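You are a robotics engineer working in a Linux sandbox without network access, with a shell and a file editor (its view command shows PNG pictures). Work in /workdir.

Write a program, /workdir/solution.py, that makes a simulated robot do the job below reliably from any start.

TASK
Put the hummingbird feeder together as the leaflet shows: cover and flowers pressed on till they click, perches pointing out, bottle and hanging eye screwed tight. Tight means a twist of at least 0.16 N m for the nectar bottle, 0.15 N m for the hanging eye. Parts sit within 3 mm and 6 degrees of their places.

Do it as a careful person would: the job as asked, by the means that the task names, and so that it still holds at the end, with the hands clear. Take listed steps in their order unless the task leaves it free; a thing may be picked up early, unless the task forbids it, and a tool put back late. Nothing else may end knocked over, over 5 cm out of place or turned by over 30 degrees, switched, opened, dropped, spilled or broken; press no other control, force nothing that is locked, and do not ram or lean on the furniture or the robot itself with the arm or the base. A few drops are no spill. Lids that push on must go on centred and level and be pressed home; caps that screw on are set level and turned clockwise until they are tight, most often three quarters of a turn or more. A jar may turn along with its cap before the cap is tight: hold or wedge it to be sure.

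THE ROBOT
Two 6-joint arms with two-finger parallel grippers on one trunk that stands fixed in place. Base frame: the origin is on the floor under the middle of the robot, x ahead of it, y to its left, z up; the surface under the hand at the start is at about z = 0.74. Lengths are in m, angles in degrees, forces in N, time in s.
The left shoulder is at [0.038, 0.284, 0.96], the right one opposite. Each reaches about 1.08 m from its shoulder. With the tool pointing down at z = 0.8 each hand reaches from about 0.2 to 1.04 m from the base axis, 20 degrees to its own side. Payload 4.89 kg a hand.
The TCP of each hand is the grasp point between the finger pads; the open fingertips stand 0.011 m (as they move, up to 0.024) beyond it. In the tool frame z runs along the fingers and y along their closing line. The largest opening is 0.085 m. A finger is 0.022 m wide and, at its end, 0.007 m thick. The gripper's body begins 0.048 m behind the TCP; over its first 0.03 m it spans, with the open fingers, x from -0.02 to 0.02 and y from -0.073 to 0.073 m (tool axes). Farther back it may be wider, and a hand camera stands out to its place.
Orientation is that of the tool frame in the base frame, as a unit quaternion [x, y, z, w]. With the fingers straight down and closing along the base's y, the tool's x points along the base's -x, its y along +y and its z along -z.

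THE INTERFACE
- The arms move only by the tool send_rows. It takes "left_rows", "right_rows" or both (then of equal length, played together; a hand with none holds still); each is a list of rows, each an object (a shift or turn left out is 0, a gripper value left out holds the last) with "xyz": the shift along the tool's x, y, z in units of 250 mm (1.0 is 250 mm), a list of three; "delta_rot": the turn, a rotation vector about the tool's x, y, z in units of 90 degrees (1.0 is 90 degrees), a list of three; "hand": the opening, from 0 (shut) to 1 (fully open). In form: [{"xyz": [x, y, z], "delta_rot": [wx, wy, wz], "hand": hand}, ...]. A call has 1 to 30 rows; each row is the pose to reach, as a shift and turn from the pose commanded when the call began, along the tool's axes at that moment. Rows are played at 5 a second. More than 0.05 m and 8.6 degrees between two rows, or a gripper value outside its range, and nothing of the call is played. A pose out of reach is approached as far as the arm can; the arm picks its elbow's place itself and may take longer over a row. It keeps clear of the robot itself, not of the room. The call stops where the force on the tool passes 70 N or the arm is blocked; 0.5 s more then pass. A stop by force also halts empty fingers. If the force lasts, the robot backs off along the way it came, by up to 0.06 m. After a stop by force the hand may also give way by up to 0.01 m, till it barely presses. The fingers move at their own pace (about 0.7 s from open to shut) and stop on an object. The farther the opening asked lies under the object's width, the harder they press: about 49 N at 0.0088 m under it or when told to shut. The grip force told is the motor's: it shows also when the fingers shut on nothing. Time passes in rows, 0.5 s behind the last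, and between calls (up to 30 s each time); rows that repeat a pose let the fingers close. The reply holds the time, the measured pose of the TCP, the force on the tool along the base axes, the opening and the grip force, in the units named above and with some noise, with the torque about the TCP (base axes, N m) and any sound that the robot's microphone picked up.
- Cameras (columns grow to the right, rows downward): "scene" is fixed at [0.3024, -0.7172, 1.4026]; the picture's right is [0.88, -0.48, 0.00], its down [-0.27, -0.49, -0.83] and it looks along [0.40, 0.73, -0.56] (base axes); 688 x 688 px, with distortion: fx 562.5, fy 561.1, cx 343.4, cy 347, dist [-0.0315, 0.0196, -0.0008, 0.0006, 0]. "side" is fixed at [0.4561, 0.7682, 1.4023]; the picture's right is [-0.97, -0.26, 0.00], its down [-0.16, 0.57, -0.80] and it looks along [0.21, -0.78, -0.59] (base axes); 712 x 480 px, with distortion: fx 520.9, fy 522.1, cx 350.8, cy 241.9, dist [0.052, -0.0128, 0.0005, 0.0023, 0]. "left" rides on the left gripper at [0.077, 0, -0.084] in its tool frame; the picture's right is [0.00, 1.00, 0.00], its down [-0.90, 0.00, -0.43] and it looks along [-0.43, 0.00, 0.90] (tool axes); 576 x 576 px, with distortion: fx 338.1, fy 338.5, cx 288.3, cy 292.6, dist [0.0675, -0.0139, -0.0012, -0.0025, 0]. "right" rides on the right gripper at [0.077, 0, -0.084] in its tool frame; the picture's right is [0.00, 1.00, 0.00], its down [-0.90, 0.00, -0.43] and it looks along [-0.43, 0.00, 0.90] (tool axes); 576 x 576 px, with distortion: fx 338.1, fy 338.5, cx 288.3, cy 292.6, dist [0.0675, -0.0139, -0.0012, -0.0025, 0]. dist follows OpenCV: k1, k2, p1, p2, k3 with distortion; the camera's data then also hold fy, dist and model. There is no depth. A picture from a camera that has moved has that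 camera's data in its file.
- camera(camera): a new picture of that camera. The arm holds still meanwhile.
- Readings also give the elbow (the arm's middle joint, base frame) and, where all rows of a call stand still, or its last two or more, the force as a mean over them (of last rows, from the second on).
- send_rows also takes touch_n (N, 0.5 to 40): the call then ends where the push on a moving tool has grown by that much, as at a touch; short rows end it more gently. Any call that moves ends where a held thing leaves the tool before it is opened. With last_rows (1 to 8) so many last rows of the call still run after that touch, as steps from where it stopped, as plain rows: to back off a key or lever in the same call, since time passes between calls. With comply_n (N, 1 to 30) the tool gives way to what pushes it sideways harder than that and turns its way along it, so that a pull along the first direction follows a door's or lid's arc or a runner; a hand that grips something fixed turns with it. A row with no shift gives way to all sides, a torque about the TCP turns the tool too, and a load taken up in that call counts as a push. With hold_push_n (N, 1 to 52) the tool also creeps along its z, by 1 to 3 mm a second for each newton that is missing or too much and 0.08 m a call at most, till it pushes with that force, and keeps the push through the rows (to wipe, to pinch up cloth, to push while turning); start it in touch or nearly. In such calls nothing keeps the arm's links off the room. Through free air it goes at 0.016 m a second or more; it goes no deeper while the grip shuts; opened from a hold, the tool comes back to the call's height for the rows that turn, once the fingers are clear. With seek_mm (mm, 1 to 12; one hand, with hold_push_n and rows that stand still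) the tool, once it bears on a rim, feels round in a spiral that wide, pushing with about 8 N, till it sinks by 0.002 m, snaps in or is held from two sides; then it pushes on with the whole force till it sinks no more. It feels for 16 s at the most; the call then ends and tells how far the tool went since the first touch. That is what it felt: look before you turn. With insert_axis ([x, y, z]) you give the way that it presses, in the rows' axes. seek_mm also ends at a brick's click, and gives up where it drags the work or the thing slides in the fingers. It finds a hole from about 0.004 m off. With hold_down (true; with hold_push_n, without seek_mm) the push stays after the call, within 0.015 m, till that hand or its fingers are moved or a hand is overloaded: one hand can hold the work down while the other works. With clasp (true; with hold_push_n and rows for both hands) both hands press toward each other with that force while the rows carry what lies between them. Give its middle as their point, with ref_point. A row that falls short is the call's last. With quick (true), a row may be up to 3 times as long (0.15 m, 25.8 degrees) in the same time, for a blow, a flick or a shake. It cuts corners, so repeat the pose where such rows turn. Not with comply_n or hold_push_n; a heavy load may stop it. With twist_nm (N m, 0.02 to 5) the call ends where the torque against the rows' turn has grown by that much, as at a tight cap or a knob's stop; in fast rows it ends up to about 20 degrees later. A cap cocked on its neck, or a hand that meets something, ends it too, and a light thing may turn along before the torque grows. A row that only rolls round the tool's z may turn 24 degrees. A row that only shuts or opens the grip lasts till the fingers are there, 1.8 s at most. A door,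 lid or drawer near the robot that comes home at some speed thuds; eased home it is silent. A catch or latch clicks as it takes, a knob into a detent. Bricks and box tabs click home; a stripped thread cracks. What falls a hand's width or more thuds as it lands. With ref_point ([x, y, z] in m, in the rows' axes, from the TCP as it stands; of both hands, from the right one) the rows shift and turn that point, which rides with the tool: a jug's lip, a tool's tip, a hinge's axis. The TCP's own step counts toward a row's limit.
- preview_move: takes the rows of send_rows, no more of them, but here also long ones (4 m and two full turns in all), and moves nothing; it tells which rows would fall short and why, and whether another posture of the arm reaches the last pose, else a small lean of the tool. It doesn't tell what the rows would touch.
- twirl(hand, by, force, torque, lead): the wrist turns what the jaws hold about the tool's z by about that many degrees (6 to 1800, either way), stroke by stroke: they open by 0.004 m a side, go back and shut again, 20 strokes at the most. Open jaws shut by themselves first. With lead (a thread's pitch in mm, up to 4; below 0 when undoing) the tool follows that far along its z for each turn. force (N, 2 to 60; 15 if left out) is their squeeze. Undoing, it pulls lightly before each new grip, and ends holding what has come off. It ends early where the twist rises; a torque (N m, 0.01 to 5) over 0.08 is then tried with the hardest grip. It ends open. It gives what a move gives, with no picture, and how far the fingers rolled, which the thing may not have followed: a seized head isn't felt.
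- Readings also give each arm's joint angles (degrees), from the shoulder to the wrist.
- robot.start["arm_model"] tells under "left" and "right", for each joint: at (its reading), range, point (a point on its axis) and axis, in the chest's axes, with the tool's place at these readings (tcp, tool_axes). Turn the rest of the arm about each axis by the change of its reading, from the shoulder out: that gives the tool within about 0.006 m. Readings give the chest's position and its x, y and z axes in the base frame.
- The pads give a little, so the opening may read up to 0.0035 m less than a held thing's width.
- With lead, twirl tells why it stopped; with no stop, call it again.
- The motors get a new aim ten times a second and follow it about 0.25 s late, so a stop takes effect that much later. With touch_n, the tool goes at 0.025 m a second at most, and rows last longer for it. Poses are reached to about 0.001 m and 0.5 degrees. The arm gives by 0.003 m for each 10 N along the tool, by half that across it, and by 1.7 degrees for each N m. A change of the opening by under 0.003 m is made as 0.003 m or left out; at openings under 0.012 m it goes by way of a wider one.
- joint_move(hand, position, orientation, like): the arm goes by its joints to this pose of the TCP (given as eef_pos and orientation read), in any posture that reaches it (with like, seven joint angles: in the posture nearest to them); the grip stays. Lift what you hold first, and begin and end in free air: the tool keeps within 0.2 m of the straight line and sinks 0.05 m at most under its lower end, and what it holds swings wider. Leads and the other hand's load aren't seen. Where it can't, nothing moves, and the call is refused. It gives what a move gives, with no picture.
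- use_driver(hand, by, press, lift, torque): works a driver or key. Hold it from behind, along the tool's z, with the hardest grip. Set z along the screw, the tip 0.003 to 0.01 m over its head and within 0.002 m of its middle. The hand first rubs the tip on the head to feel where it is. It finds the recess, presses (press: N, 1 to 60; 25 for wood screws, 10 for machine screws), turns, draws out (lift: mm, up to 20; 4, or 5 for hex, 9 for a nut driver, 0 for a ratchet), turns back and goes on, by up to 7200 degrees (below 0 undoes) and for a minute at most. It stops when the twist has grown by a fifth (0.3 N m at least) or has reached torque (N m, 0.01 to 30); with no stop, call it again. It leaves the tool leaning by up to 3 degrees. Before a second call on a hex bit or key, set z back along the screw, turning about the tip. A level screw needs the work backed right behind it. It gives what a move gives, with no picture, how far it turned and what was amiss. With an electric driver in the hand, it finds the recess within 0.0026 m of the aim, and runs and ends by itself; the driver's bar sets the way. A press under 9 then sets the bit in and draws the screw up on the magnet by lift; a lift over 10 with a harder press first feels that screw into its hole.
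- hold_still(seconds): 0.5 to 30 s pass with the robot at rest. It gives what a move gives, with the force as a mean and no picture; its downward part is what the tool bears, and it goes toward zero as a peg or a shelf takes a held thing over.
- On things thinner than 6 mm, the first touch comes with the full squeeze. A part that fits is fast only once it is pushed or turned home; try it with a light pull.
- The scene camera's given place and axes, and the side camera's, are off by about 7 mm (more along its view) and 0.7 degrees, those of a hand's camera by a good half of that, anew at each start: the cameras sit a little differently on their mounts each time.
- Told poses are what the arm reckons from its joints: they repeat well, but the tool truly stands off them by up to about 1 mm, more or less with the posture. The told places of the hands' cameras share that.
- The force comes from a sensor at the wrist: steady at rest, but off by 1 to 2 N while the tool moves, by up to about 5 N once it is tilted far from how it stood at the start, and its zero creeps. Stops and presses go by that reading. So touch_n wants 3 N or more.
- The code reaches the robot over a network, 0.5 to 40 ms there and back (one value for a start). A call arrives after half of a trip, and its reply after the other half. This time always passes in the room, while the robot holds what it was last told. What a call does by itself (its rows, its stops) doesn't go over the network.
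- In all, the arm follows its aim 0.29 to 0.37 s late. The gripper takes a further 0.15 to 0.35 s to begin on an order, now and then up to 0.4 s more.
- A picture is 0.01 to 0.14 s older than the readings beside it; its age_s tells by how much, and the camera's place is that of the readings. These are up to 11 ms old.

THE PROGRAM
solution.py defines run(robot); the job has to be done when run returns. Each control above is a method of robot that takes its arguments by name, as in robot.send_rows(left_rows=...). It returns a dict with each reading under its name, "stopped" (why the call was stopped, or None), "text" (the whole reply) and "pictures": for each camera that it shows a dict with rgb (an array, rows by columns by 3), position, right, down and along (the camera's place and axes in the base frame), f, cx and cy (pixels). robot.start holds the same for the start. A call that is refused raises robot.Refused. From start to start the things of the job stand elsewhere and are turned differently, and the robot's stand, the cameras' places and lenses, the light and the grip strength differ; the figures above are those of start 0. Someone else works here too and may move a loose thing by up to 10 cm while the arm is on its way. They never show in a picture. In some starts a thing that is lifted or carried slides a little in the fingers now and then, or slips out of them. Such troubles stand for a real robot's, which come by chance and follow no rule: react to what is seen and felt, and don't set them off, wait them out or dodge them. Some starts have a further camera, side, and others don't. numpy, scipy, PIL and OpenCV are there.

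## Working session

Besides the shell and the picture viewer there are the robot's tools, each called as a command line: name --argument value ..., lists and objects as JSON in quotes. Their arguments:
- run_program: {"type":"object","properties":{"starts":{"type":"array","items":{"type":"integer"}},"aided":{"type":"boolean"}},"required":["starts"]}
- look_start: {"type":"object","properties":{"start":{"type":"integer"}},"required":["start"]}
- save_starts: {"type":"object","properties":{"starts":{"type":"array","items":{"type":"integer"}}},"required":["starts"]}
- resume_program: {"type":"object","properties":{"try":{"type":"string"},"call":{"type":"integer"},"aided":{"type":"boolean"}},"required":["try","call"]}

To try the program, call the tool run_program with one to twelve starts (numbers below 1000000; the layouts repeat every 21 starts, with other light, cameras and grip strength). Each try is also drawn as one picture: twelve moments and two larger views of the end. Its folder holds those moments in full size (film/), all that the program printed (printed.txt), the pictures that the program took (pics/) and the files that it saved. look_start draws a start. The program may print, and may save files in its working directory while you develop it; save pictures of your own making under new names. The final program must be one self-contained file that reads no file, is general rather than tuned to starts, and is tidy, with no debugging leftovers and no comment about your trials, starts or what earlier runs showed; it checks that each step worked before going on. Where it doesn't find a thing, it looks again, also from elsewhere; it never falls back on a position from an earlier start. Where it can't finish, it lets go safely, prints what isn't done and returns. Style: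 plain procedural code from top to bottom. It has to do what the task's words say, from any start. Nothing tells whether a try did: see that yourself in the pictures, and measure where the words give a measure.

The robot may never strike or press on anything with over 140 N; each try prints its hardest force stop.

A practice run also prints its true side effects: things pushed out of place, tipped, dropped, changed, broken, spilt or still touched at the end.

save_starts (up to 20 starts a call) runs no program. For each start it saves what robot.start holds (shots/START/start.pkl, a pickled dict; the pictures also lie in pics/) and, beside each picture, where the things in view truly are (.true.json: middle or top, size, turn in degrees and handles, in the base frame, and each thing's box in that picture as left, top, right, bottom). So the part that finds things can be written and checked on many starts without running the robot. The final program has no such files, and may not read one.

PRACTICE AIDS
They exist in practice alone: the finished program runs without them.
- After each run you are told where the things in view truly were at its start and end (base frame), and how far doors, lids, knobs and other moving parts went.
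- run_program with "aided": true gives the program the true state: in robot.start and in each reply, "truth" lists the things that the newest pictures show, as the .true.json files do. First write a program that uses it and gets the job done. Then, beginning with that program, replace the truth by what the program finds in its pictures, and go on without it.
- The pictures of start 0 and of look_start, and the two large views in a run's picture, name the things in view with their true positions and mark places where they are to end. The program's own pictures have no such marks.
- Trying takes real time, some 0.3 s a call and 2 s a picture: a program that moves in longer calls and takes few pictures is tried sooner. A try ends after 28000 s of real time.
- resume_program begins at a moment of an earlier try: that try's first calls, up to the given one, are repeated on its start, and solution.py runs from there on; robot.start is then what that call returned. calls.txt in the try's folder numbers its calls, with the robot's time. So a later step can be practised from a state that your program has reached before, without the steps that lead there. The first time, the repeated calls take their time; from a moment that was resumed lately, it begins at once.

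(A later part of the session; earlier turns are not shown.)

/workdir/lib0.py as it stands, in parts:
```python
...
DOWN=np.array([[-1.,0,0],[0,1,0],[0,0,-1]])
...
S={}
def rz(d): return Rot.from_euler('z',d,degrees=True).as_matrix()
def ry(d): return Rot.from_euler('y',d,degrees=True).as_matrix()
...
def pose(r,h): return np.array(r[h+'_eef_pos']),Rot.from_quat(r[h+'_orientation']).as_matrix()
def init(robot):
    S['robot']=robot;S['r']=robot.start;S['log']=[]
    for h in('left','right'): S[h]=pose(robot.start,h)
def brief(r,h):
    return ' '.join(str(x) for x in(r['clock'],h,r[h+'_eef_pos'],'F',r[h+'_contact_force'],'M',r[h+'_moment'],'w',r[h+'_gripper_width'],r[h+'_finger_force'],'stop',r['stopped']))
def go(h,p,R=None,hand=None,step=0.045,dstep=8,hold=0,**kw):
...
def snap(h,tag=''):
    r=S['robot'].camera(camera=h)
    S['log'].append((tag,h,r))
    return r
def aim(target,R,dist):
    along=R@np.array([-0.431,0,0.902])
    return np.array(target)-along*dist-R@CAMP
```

View /workdir/v/a.png

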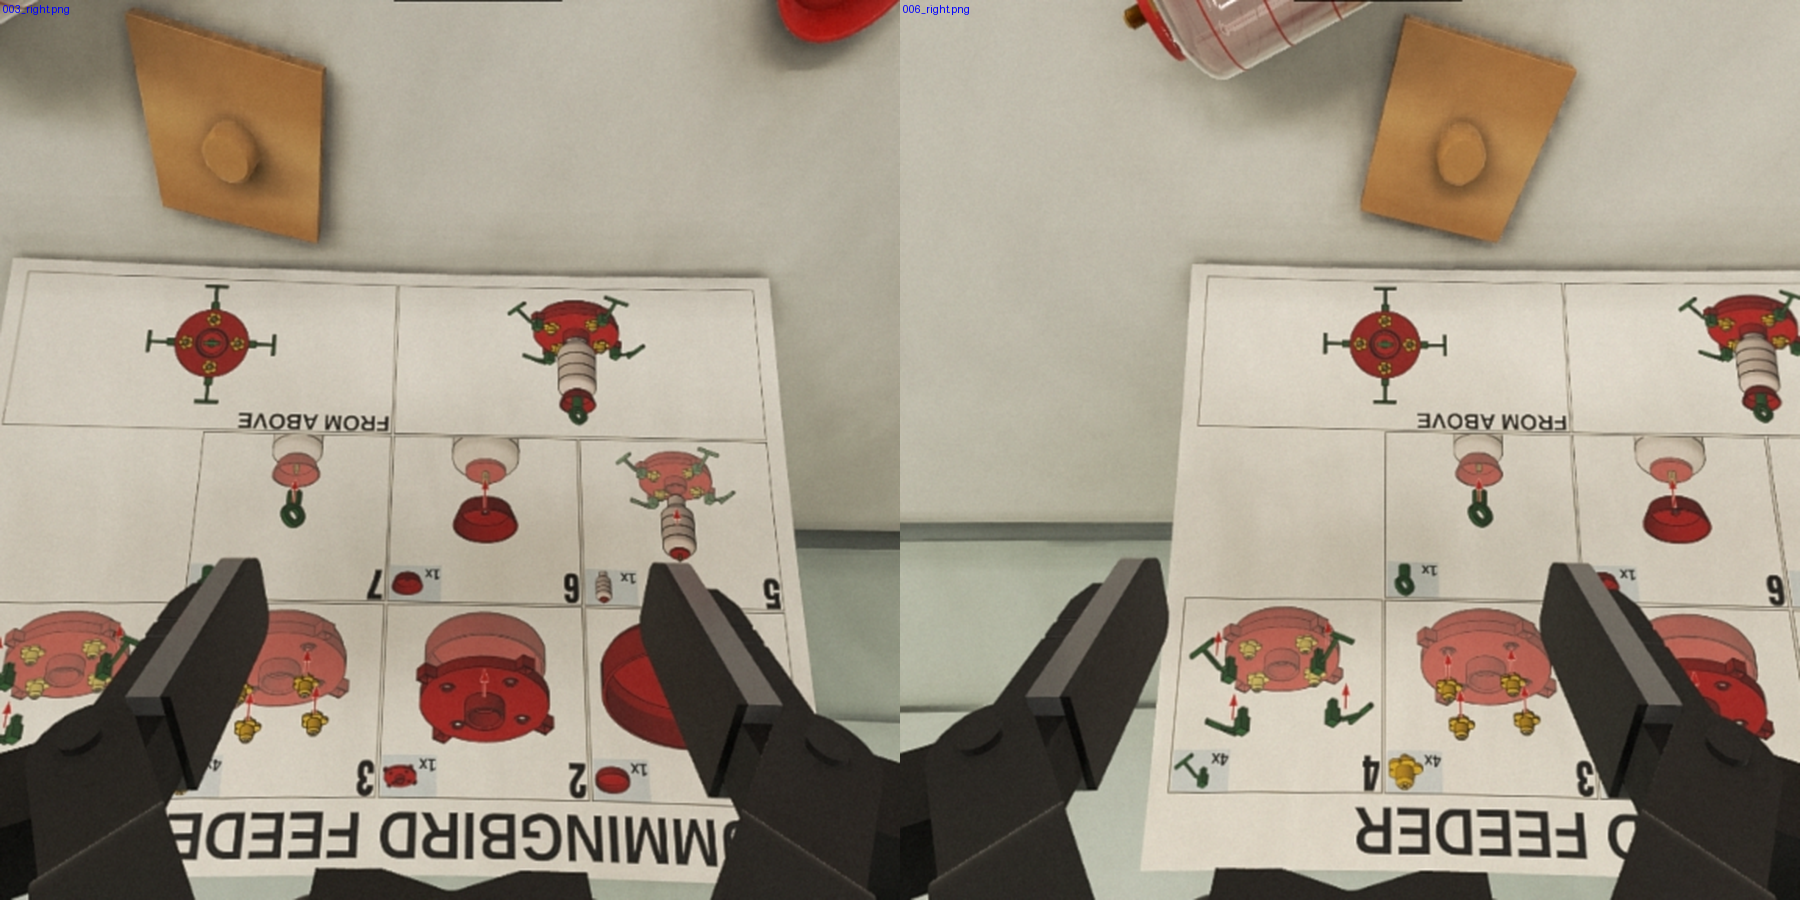

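View /workdir/v/b.png

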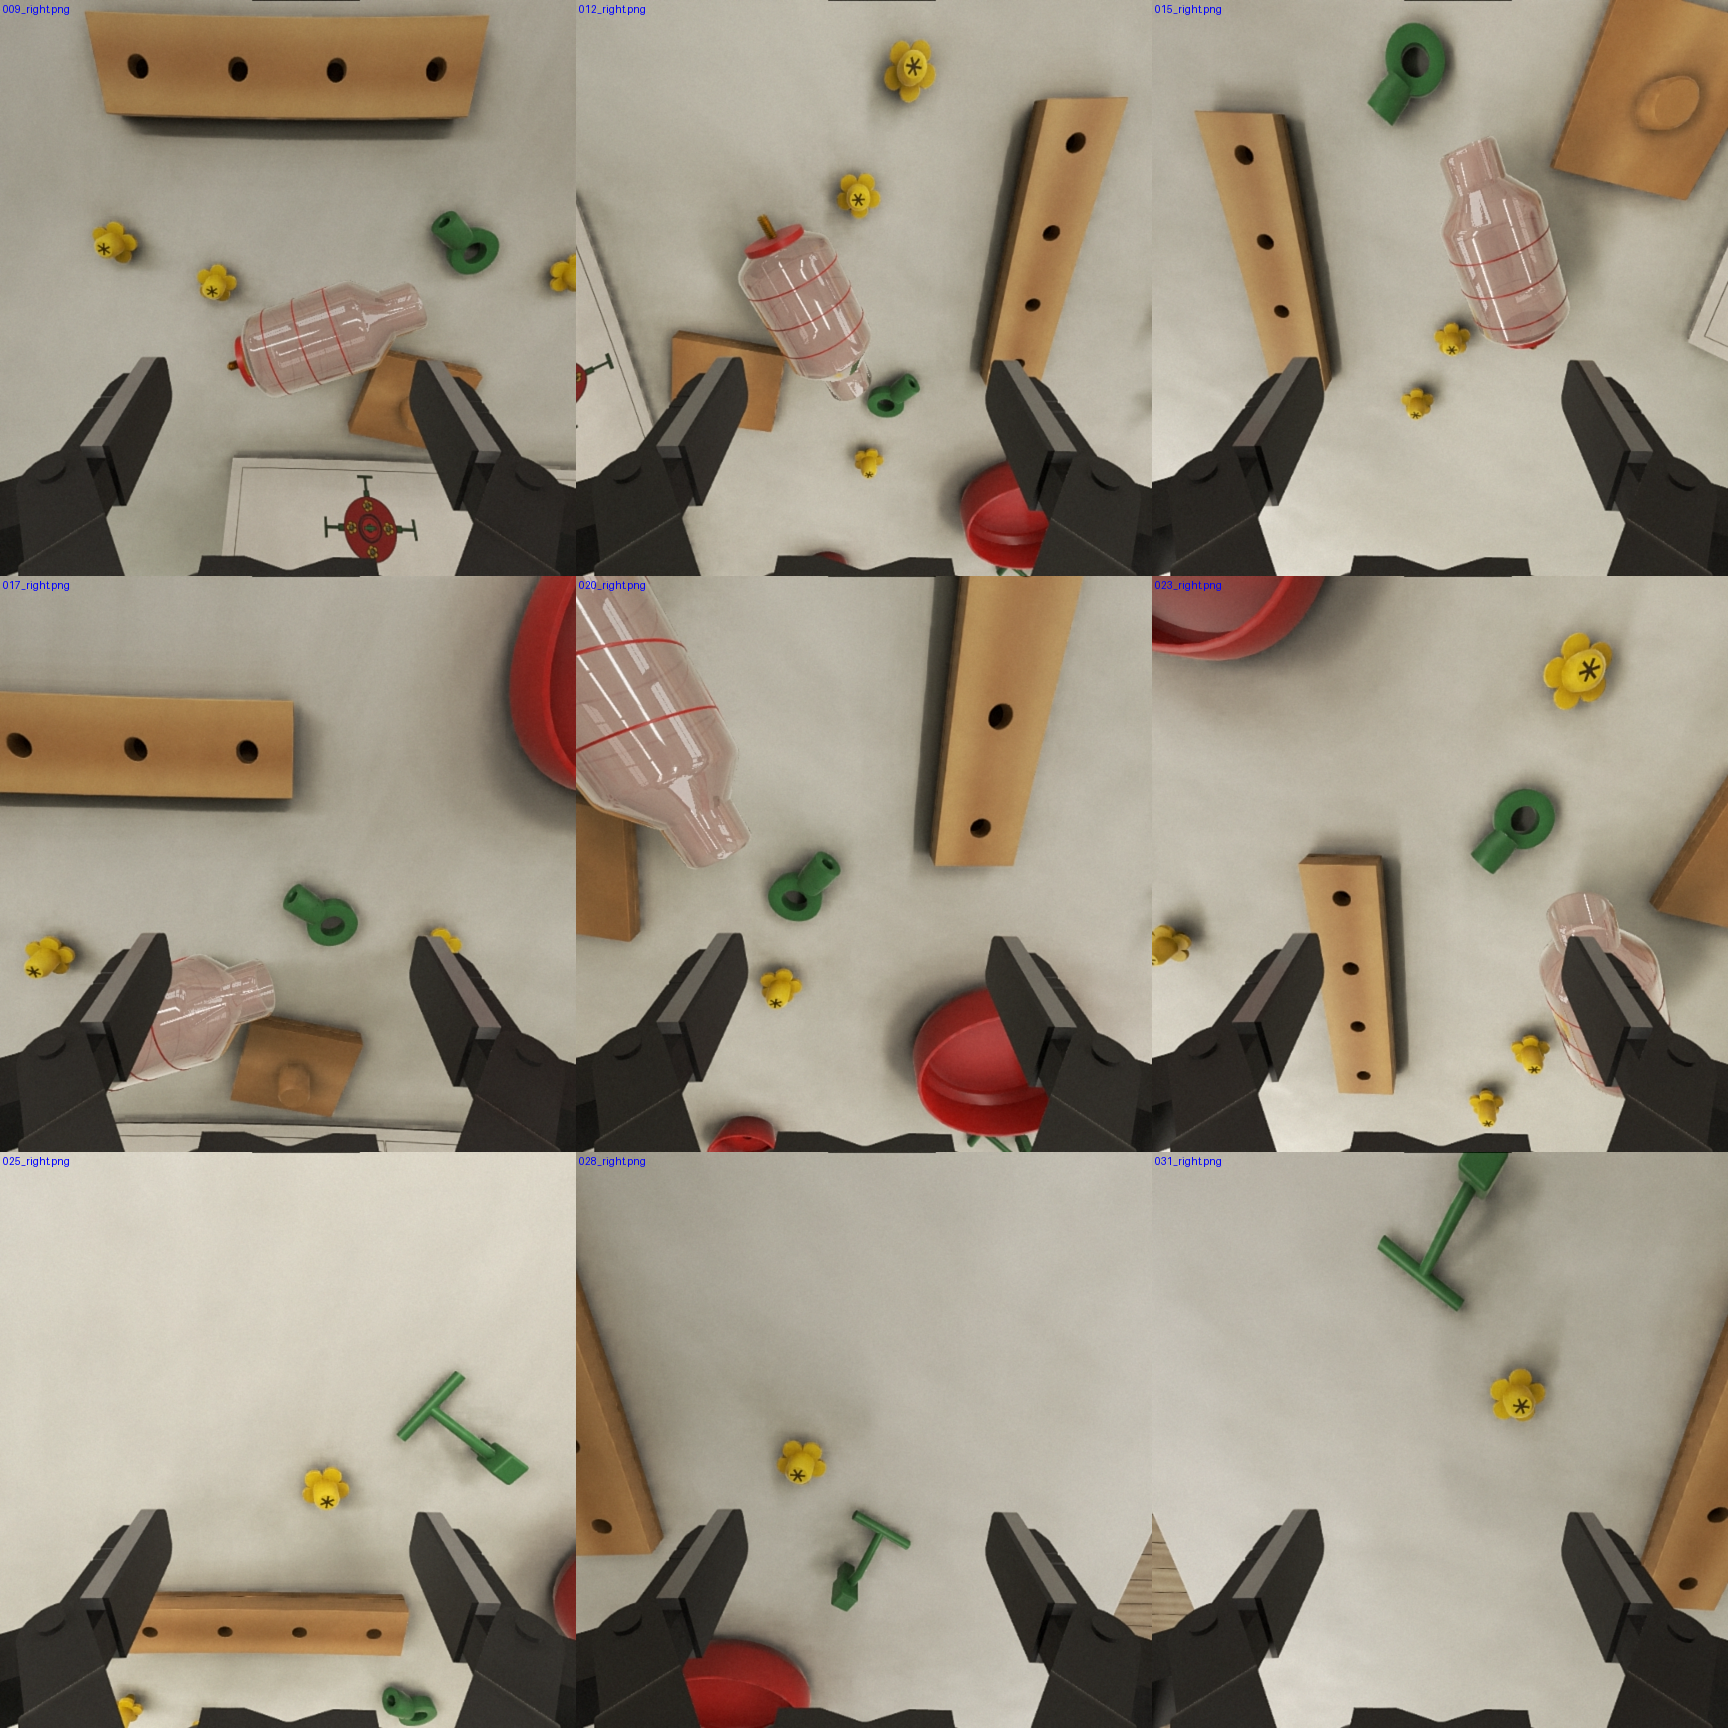

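View /workdir/v/c.png

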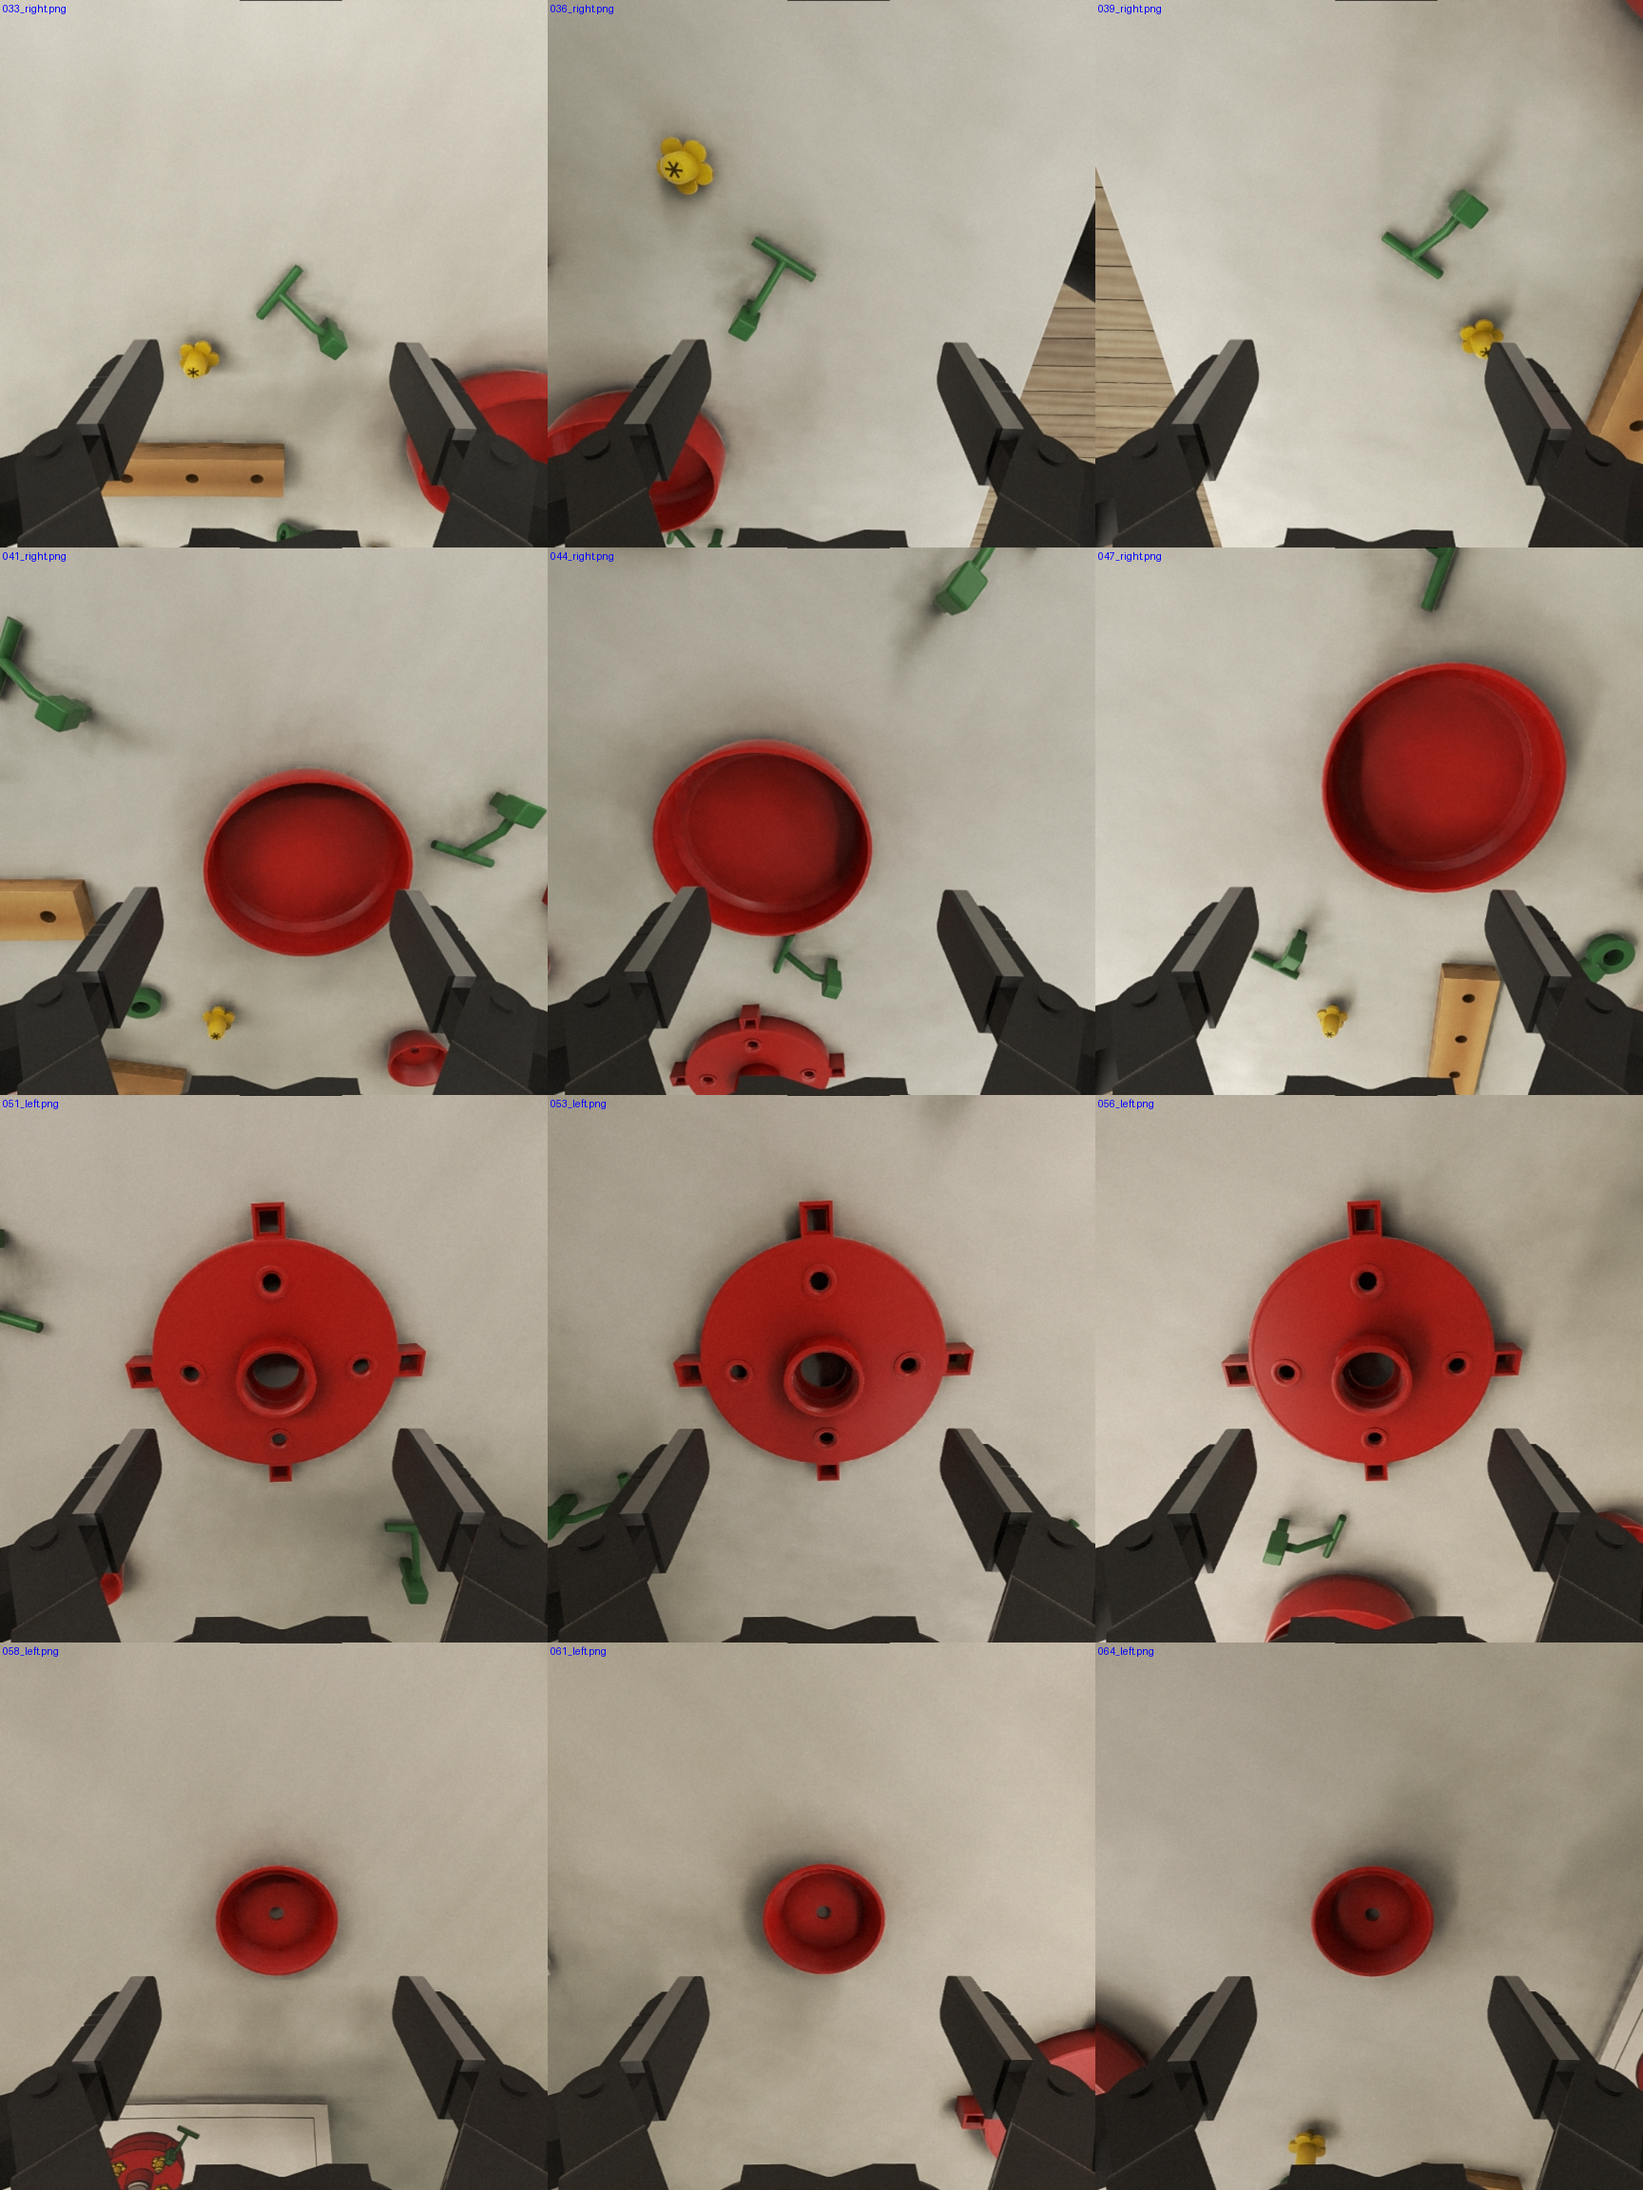

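```bash
cd /workdir; cat >> lib0.py <<'E'
def fk(model,q):
    R=np.eye(3);t=np.zeros(3);pts=[];axs=[]
    for j in range(7):
        a=np.array(model['axis'][j]);c=np.array(model['point'][j])
        pts.append(R@c+t);axs.append(R@a)
        if j==2: continue
        Q=Rot.from_rotvec(a/np.linalg.norm(a)*np.radians(q[j]-model['at'][j])).as_matrix()
        t=t+R@(c-Q@c);R=R@Q
    ch=np.array([0,0,0.96])
    return R@np.array(model['tcp'])+t+ch,R@np.array(model['tool_axes']).T,np.array(pts)+ch,np.array(axs)
def ik(model,q,p,R):
    q=np.array(q,float);lo,hi=np.array(model['range']).T
    for it in range(60):
        p1,R1,pts,axs=fk(model,q)
        e=np.r_[p-p1,0.3*Rot.from_matrix(R@R1.T).as_rotvec()]
        if np.linalg.norm(e)<2e-4: break
        J=np.vstack([np.cross(axs,p1-pts).T,0.3*axs.T])
        d=np.degrees(J.T@np.linalg.solve(J@J.T+1e-4*np.eye(6),e))
        q=np.clip(q+d*min(1,15/np.abs(d).max()),lo,hi)
    return q,np.linalg.norm(e)
E
cat > t1.py <<'E'
from lib0 import *
s=pickle.load(open('shots/0/start.pkl','rb'))
log=pickle.load(open('runs/003_start0/log.pkl','rb'))
print(log[0][2].keys())
for h,q,p in (('left',[-21.8, -9.2, 0.0, 107.7, 98.5, 89.8, -21.9],None),):
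    print(fk(s['arm_model'][h],q)[:2])
for h in('left','right'):
    m=s['arm_model'][h]
    print(h)
    for tilt in(0,15,30,45):
      for z in (0.77,0.85,0.95,1.05):
        out=[]
        for y in np.arange(-0.4,0.41,0.1):
            q=m['at'];best=0
            for x in np.arange(0.6,1.25,0.01):
                az=np.degrees(np.arctan2(y-m['point'][0][1],x-0.06))
                q,e=ik(m,q,np.array([x,y,z]),rz(az)@ry(-tilt)@DOWN)
                if e>5e-4 or q[3]<15:break
                best=x
            out.append(round(float(best),2))
        print(tilt,z,out)
    break
E
time python3 t1.py
```

```text
dict_keys(['stopped', 'text', 'taken', 'truth', 'pictures'])
(array([0.49985357, 0.45065256, 1.07945179]), array([[-0.99999767,  0.00187252,  0.00115689],
       [ 0.0018687 ,  0.99999265, -0.00337513],
       [-0.00116311, -0.00337305, -0.99999373]]))
left
0 0.77 [0.0, 0.63, 0.73, 0.81, 0.87, 0.92, 0.95, 0.97, 0.97]
0 0.85 [0.0, 0.61, 0.72, 0.8, 0.86, 0.91, 0.94, 0.96, 0.96]
0 0.95 [0.0, 0.0, 0.69, 0.77, 0.84, 0.88, 0.91, 0.93, 0.94]
0 1.05 [0.0, 0.0, 0.64, 0.73, 0.79, 0.84, 0.88, 0.9, 0.9]
15 0.77 [0.0, 0.72, 0.81, 0.88, 0.94, 0.98, 1.01, 1.03, 1.03]
15 0.85 [0.0, 0.71, 0.81, 0.88, 0.93, 0.97, 1.0, 1.02, 1.03]
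15 0.95 [0.0, 0.68, 0.78, 0.86, 0.91, 0.95, 0.98, 1.0, 1.01]
15 1.05 [0.0, 0.63, 0.74, 0.82, 0.88, 0.92, 0.95, 0.97, 0.98]
30 0.77 [0.67, 0.79, 0.87, 0.94, 0.99, 1.03, 1.06, 1.08, 1.08]
30 0.85 [0.67, 0.79, 0.87, 0.94, 0.99, 1.03, 1.06, 1.07, 1.08]
30 0.95 [0.65, 0.77, 0.86, 0.93, 0.98, 1.02, 1.05, 1.06, 1.07]
30 1.05 [0.61, 0.73, 0.83, 0.9, 0.95, 0.99, 1.02, 1.04, 1.04]
45 0.77 [0.72, 0.83, 0.91, 0.98, 1.03, 1.06, 1.09, 1.11, 1.11]
45 0.85 [0.73, 0.84, 0.92, 0.98, 1.03, 1.07, 1.09, 1.11, 1.12]
45 0.95 [0.72, 0.83, 0.91, 0.98, 1.03, 1.06, 1.09, 1.11, 1.11]
45 1.05 [0.69, 0.81, 0.89, 0.96, 1.01, 1.04, 1.07, 1.09, 1.09]
real	0m3.461s
user	0m3.371s
sys	0m0.108s
```

```bash
cd /workdir; cat > e2.py <<'E'
def ok(h,p,R):
    q,e=ik(S['robot'].start['arm_model'][h],S['r'][h+'_joint angles'],np.array(p),R)
    return e<5e-4 and q[3]>12
def view(h,c,yaw,tilt,d,tag,up=0.0):
    R=rz(yaw)@ry(-tilt)@DOWN
    p=aim(np.array(c)+[0,0,up],R,d)
    if not ok(h,p,R): print('unreachable',tag,yaw,tilt);return
    p0,R0=S[h]
    if p0[2]<0.9: go(h,[p0[0],p0[1],0.9])
    go(h,[p[0],p[1],max(0.9,p[2])],R)
    r=go(h,p,R,hold=2)
    pm,Rm=pose(r,h)
    print(tag,yaw,tilt,'err',np.round((pm-p)*1000,2),np.round(Rot.from_matrix(Rm@R.T).as_rotvec(degrees=True),2),brief(r,h))
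    snap(h,f'{tag} {yaw} {tilt}')
def run(robot):
    init(robot)
    go('right',[0.55,-0.5,1.05])
    c=[0.737,0.212,0.754]
    for yaw in (0,80,160,-80): view('left',c,yaw,0,0.15,'cover')
    view('left',c,-20,45,0.17,'cover',0.02)
    view('left',c,25,35,0.15,'cover',0.0)
    view('left',c,0,-25,0.15,'cover',0.0)
    c=[0.587,0.345,0.754]
    for yaw in (68,-22): view('left',c,yaw,45,0.11,'perch',0.025)
    for yaw in (68,-22,-112,158): view('left',c,yaw,0,0.13,'perch')
    c=[0.903,0.077,0.748]
    view('left',c,-60,45,0.14,'moat',0.035)
    go('left',S['left'][0]+[0,0,0.15])
    go('left',[0.55,0.5,1.05],DOWN)
    c=[0.649,-0.23,0.751]
    for yaw in (0,40): view('right',c,yaw,45,0.11,'flower',0.028)
    for yaw in (0,80,160,-80): view('right',c,yaw,0,0.13,'flower')
    c=[0.715,-0.027,0.754]
    view('right',c,10,45,0.17,'basin',0.02)
    c=[0.843,-0.156,0.747]
    view('right',c,-40,35,0.12,'eye',0.03)
    view('right',c,50,35,0.12,'eye',0.03)
    c=[0.897,-0.245,0.768]
    view('right',c,22,25,0.15,'bottle',0.0)
    view('right',c,22,45,0.17,'bottle',0.03)
    view('right',c,100,45,0.17,'bottle',0.02)
    go('right',S['right'][0]+[0,0,0.1])
    go('right',[0.6,-0.5,0.95],DOWN)
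    for w in(0.75,0.5,0.25,0.12,0):
        r=go('right',S['right'][0],hand=w,hold=3);print(w,brief(r,'right'));snap('right',f'w {r["right_gripper_width"]}')
    pickle.dump(S['log'],open('log.pkl','wb'))
E
cat lib0.py e2.py > solution.py
```

```text
(no output)
```

run_program --starts '[0]'

```text
start 0: the program ran to its end; ended at 142 s after 105 calls; force stops 0; side effects: none; picture: runs/004_start0/film.png
truly, at the start (base frame, m): nectar basin middle [0.715, -0.027, 0.754], turned 3.0 degrees; perch middle [0.617, -0.163, 0.754], turned -125.0 degrees; perch middle [0.692, 0.08, 0.754], turned -19.0 degrees; perch middle [0.587, 0.345, 0.754], turned 158.0 degrees; perch middle [0.886, 0.312, 0.754], turned 180.0 degrees; ant moat middle [0.903, 0.077, 0.748], turned 119.0 degrees; feeder cover middle [0.737, 0.212, 0.754], turned -87.0 degrees; feeding flower middle [0.861, -0.089, 0.751], turned 107.0 degrees; feeding flower middle [0.869, -0.311, 0.751], turned 94.0 degrees; feeding flower middle [0.843, -0.37, 0.751], turned 21.0 degrees; feeding flower middle [0.649, -0.23, 0.751], turned 84.0 degrees; nectar bottle middle [0.897, -0.245, 0.768], turned -68.0 degrees; hanging eye middle [0.843, -0.156, 0.747], turned 140.0 degrees; flower holder middle [0.755, -0.265, 0.747], turned -90.0 degrees
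truly, at the end (base frame, m): nectar basin middle [0.715, -0.027, 0.754], turned 3.0 degrees; perch middle [0.617, -0.163, 0.754], turned -125.0 degrees; perch middle [0.692, 0.08, 0.754], turned -19.0 degrees; perch middle [0.587, 0.345, 0.754], turned 158.0 degrees; perch middle [0.886, 0.312, 0.754], turned 180.0 degrees; ant moat middle [0.903, 0.077, 0.748], turned 119.0 degrees; feeder cover middle [0.737, 0.212, 0.754], turned -87.0 degrees; feeding flower middle [0.861, -0.089, 0.751], turned 107.0 degrees; feeding flower middle [0.869, -0.311, 0.751], turned 94.0 degrees; feeding flower middle [0.843, -0.37, 0.751], turned 21.0 degrees; feeding flower middle [0.649, -0.23, 0.751], turned 84.0 degrees; nectar bottle middle [0.897, -0.245, 0.768], turned -68.0 degrees; hanging eye middle [0.843, -0.156, 0.747], turned 140.0 degrees; flower holder middle [0.755, -0.265, 0.747], turned -90.0 degrees
] F [-0.2, 0.0, 0.4] M [0.0, -0.03, 0.0] w 0.0853 0.0 stop None
unreachable perch 158 0
moat -60 45 err [-0.14  0.41 -0.18] [-0.08 -0.08 -0.17] 69.4 left [0.8938, 0.0931, 0.8245] F [0.0, -1.0, -0.6] M [0.08, 0.06, 0.0] w 0.0853 0.1 stop None
flower 0 45 err [ 0.24  1.1  -0.69] [-0.04  0.08  0.11] 77.5 right [0.6594, -0.2289, 0.81] F [0.6, 1.9, 1.0] M [-0.21, 0.15, -0.16] w 0.0853 0.0 stop None
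flower 40 45 err [ 0.02  0.37 -0.29] [-0.11  0.02 -0.02] 81.8 right [0.6568, -0.2231, 0.8104] F [0.8, 0.5, 1.3] M [-0.15, 0.16, 0.06] w 0.0853 0.1 stop None
flower 0 0 err [ 0.73  0.   -0.16] [0.11 0.   0.  ] 86.8 right [0.6707, -0.23, 0.7841] F [-0.2, 0.2, 0.8] M [-0.03, -0.03, 0.02] w 0.0853 0.0 stop None
flower 80 0 err [ 0.56  0.15 -0.06] [ 0.09  0.07 -0.14] 92.4 right [0.6532, -0.2092, 0.7842] F [0.1, 0.5, 0.3] M [-0.06, 0.02, 0.02] w 0.0853 0.1 stop None
flower 160 0 err [ 0.51  0.03 -0.06] [ 0.02  0.11 -0.04] 97.9 right [0.6298, -0.2228, 0.7842] F [0.1, 0.6, 0.4] M [-0.09, 0.02, 0.01] w 0.0853 0.1 stop None
unreachable flower -80 0
basin 10 45 err [ 0.09  0.86 -0.07] [-0.08 -0.21  0.14] 105.2 right [0.6694, -0.0342, 0.8256] F [0.5, 1.7, 1.1] M [-0.21, 0.15, -0.13] w 0.0853 0.1 stop None
eye -40 35 err [0.29 0.37 0.04] [ 0.03 -0.18  0.06] 109.7 right [0.8485, -0.16, 0.8114] F [-0.2, 1.5, 0.5] M [-0.16, 0.01, -0.07] w 0.0853 0.0 stop None
eye 50 35 err [ 0.23  0.69 -0.36] [-0.04  0.07 -0.03] 115.3 right [0.8476, -0.1501, 0.811] F [1.0, 0.5, 0.7] M [-0.12, 0.12, 0.06] w 0.0853 0.1 stop None
bottle 22 25 err [ 0.02  0.43 -0.41] [-0.17  0.01  0.06] 119.4 right [0.8873, -0.2485, 0.8193] F [0.2, 0.7, 0.2] M [-0.11, 0.03, -0.01] w 0.0853 0.0 stop None
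bottle 22 45 err [0.42 0.38 0.23] [-0.02 -0.15 -0.19] 123.1 right [0.8544, -0.262, 0.8499] F [0.7, 2.0, 0.9] M [-0.25, 0.13, -0.13] w 0.0853 0.1 stop None
bottle 100 45 err [ 0.34  0.29 -0.07] [-0.02 -0.02  0.  ] 128.2 right [0.9054, -0.2904, 0.8396] F [1.4, -0.3, 1.1] M [-0.07, 0.09, 0.17] w 0.0853 0.0 stop None
0.75 134.7 right [0.6009, -0.4996, 0.9499] F [0.1, 0.6, 0.0] M [-0.07, 0.03, -0.01] w 0.0645 0.0 stop None
0.5 136.6 right [0.6009, -0.4996, 0.95] F [0.0, 0.3, 0.3] M [-0.04, 0.0, -0.01] w 0.0425 0.1 stop None
0.25 138.4 right [0.6009, -0.4996, 0.95] F [-0.1, 0.3, 0.1] M [-0.04, -0.01, 0.0] w 0.0211 0.1 stop None
0.12 140.3 right [0.6009, -0.4996, 0.95] F [0.3, 0.8, 0.2] M [-0.1, 0.06, 0.0] w 0.0105 0.0 stop None
0 142.2 right [0.6009, -0.4996, 0.95] F [0.3, 0.6, 0.1] M [-0.07, 0.05, -0.01] w 0.0 36.3 stop None
```

```bash
cd /workdir; head -18 runs/004_start0/printed.txt | cut -c1-120; cat > v1.py <<'E'
import pickle,sys,numpy as np
from PIL import Image,ImageDraw
log=pickle.load(open('runs/004_start0/log.pkl','rb'))
for i,(t,h,r) in enumerate(log): print(i,t,end='; ')
def sheet(idx,out,cols,size,box=None):
    W=Image.new('RGB',(size*cols,size*((len(idx)+cols-1)//cols)))
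    for k,i in enumerate(idx):
        t,h,r=log[i];im=Image.fromarray(r['pictures'][h]['rgb'])
        if box: im=im.crop(box)
        im=im.resize((size,size),Image.BICUBIC);ImageDraw.Draw(im).text((3,3),f'{i} {t}',fill=(0,0,255));W.paste(im,(k%cols*size,k//cols*size))
    W.save(out)
sheet([i for i,l in enumerate(log) if l[0].endswith(('45','35','25'))],'v/a.png',4,480,(108,40,468,400))
E
python3 v1.py
```

```text
cover 0 0 err [-0.15  0.   -0.3 ] [0. 0. 0.] 5.7 left [0.7492, 0.212, 0.805] F [0.0, 0.1, 0.1] M [-0.02, -0.01, 0.01] w 
cover 80 0 err [-0.04  0.54  0.1 ] [ 0.    0.   -0.14] 11.4 left [0.7391, 0.2247, 0.8054] F [0.0, 0.0, -0.4] M [0.0, 0.0
cover 160 0 err [ 0.11  0.28 -0.3 ] [-0.02 -0.11  0.08] 17.2 left [0.7255, 0.2165, 0.805] F [0.1, -0.2, 0.2] M [0.02, 0.
unreachable cover -80 0
cover -20 45 err [ 0.1   0.13 -0.17] [-0.18  0.02 -0.02] 25.1 left [0.6935, 0.228, 0.8255] F [-0.7, -3.1, -0.9] M [0.35,
cover 25 35 err [ 0.3   0.36 -0.31] [ 0.07 -0.15 -0.16] 29.8 left [0.7198, 0.2042, 0.8028] F [-1.3, -2.3, -1.3] M [0.38,
cover 0 -25 err [0.33 0.1  0.43] [ 0.   -0.04  0.  ] 35.1 left [0.7702, 0.2121, 0.7957] F [0.2, 1.7, 0.8] M [-0.27, -0.0
perch 68 45 err [ 0.09  0.08 -0.19] [ 0.   -0.22 -0.05] 40.8 left [0.5909, 0.3545, 0.8105] F [-1.3, -2.3, -0.6] M [0.34,
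perch -22 45 err [-0.02  0.31 -0.59] [-0.06 -0.02  0.14] 46.3 left [0.5964, 0.3415, 0.8101] F [-0.3, -3.1, -0.7] M [0.36
perch 68 0 err [ 0.24  0.46 -0.06] [ 0.    0.   -0.17] 52.2 left [0.5951, 0.3649, 0.7872] F [0.0, -0.3, -0.2] M [0.03, -
perch -22 0 err [ 0.36 -0.14 -0.06] [ 0.11 -0.02  0.1 ] 58.1 left [0.6068, 0.337, 0.7872] F [0.4, 0.1, -0.3] M [-0.02, 0
perch -112 0 err [-0.34  0.44  0.24] [-0.19 -0.13 -0.17] 64.1 left [0.5788, 0.326, 0.7875] F [-0.2, 0.0, 0.4] M [0.0, -0
unreachable perch 158 0
moat -60 45 err [-0.14  0.41 -0.18] [-0.08 -0.08 -0.17] 69.4 left [0.8938, 0.0931, 0.8245] F [0.0, -1.0, -0.6] M [0.08, 
flower 0 45 err [ 0.24  1.1  -0.69] [-0.04  0.08  0.11] 77.5 right [0.6594, -0.2289, 0.81] F [0.6, 1.9, 1.0] M [-0.21, 0
flower 40 45 err [ 0.02  0.37 -0.29] [-0.11  0.02 -0.02] 81.8 right [0.6568, -0.2231, 0.8104] F [0.8, 0.5, 1.3] M [-0.15
flower 0 0 err [ 0.73  0.   -0.16] [0.11 0.   0.  ] 86.8 right [0.6707, -0.23, 0.7841] F [-0.2, 0.2, 0.8] M [-0.03, -0.0
flower 80 0 err [ 0.56  0.15 -0.06] [ 0.09  0.07 -0.14] 92.4 right [0.6532, -0.2092, 0.7842] F [0.1, 0.5, 0.3] M [-0.06,
0 cover 0 0; 1 cover 80 0; 2 cover 160 0; 3 cover -20 45; 4 cover 25 35; 5 cover 0 -25; 6 perch 68 45; 7 perch -22 45; 8 perch 68 0; 9 perch -22 0; 10 perch -112 0; 11 moat -60 45; 12 flower 0 45; 13 flower 40 45; 14 flower 0 0; 15 flower 80 0; 16 flower 160 0; 17 basin 10 45; 18 eye -40 35; 19 eye 50 35; 20 bottle 22 25; 21 bottle 22 45; 22 bottle 100 45; 23 w 0.0645; 24 w 0.0425; 25 w 0.0211; 26 w 0.0105; 27 w 0.0; 
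```

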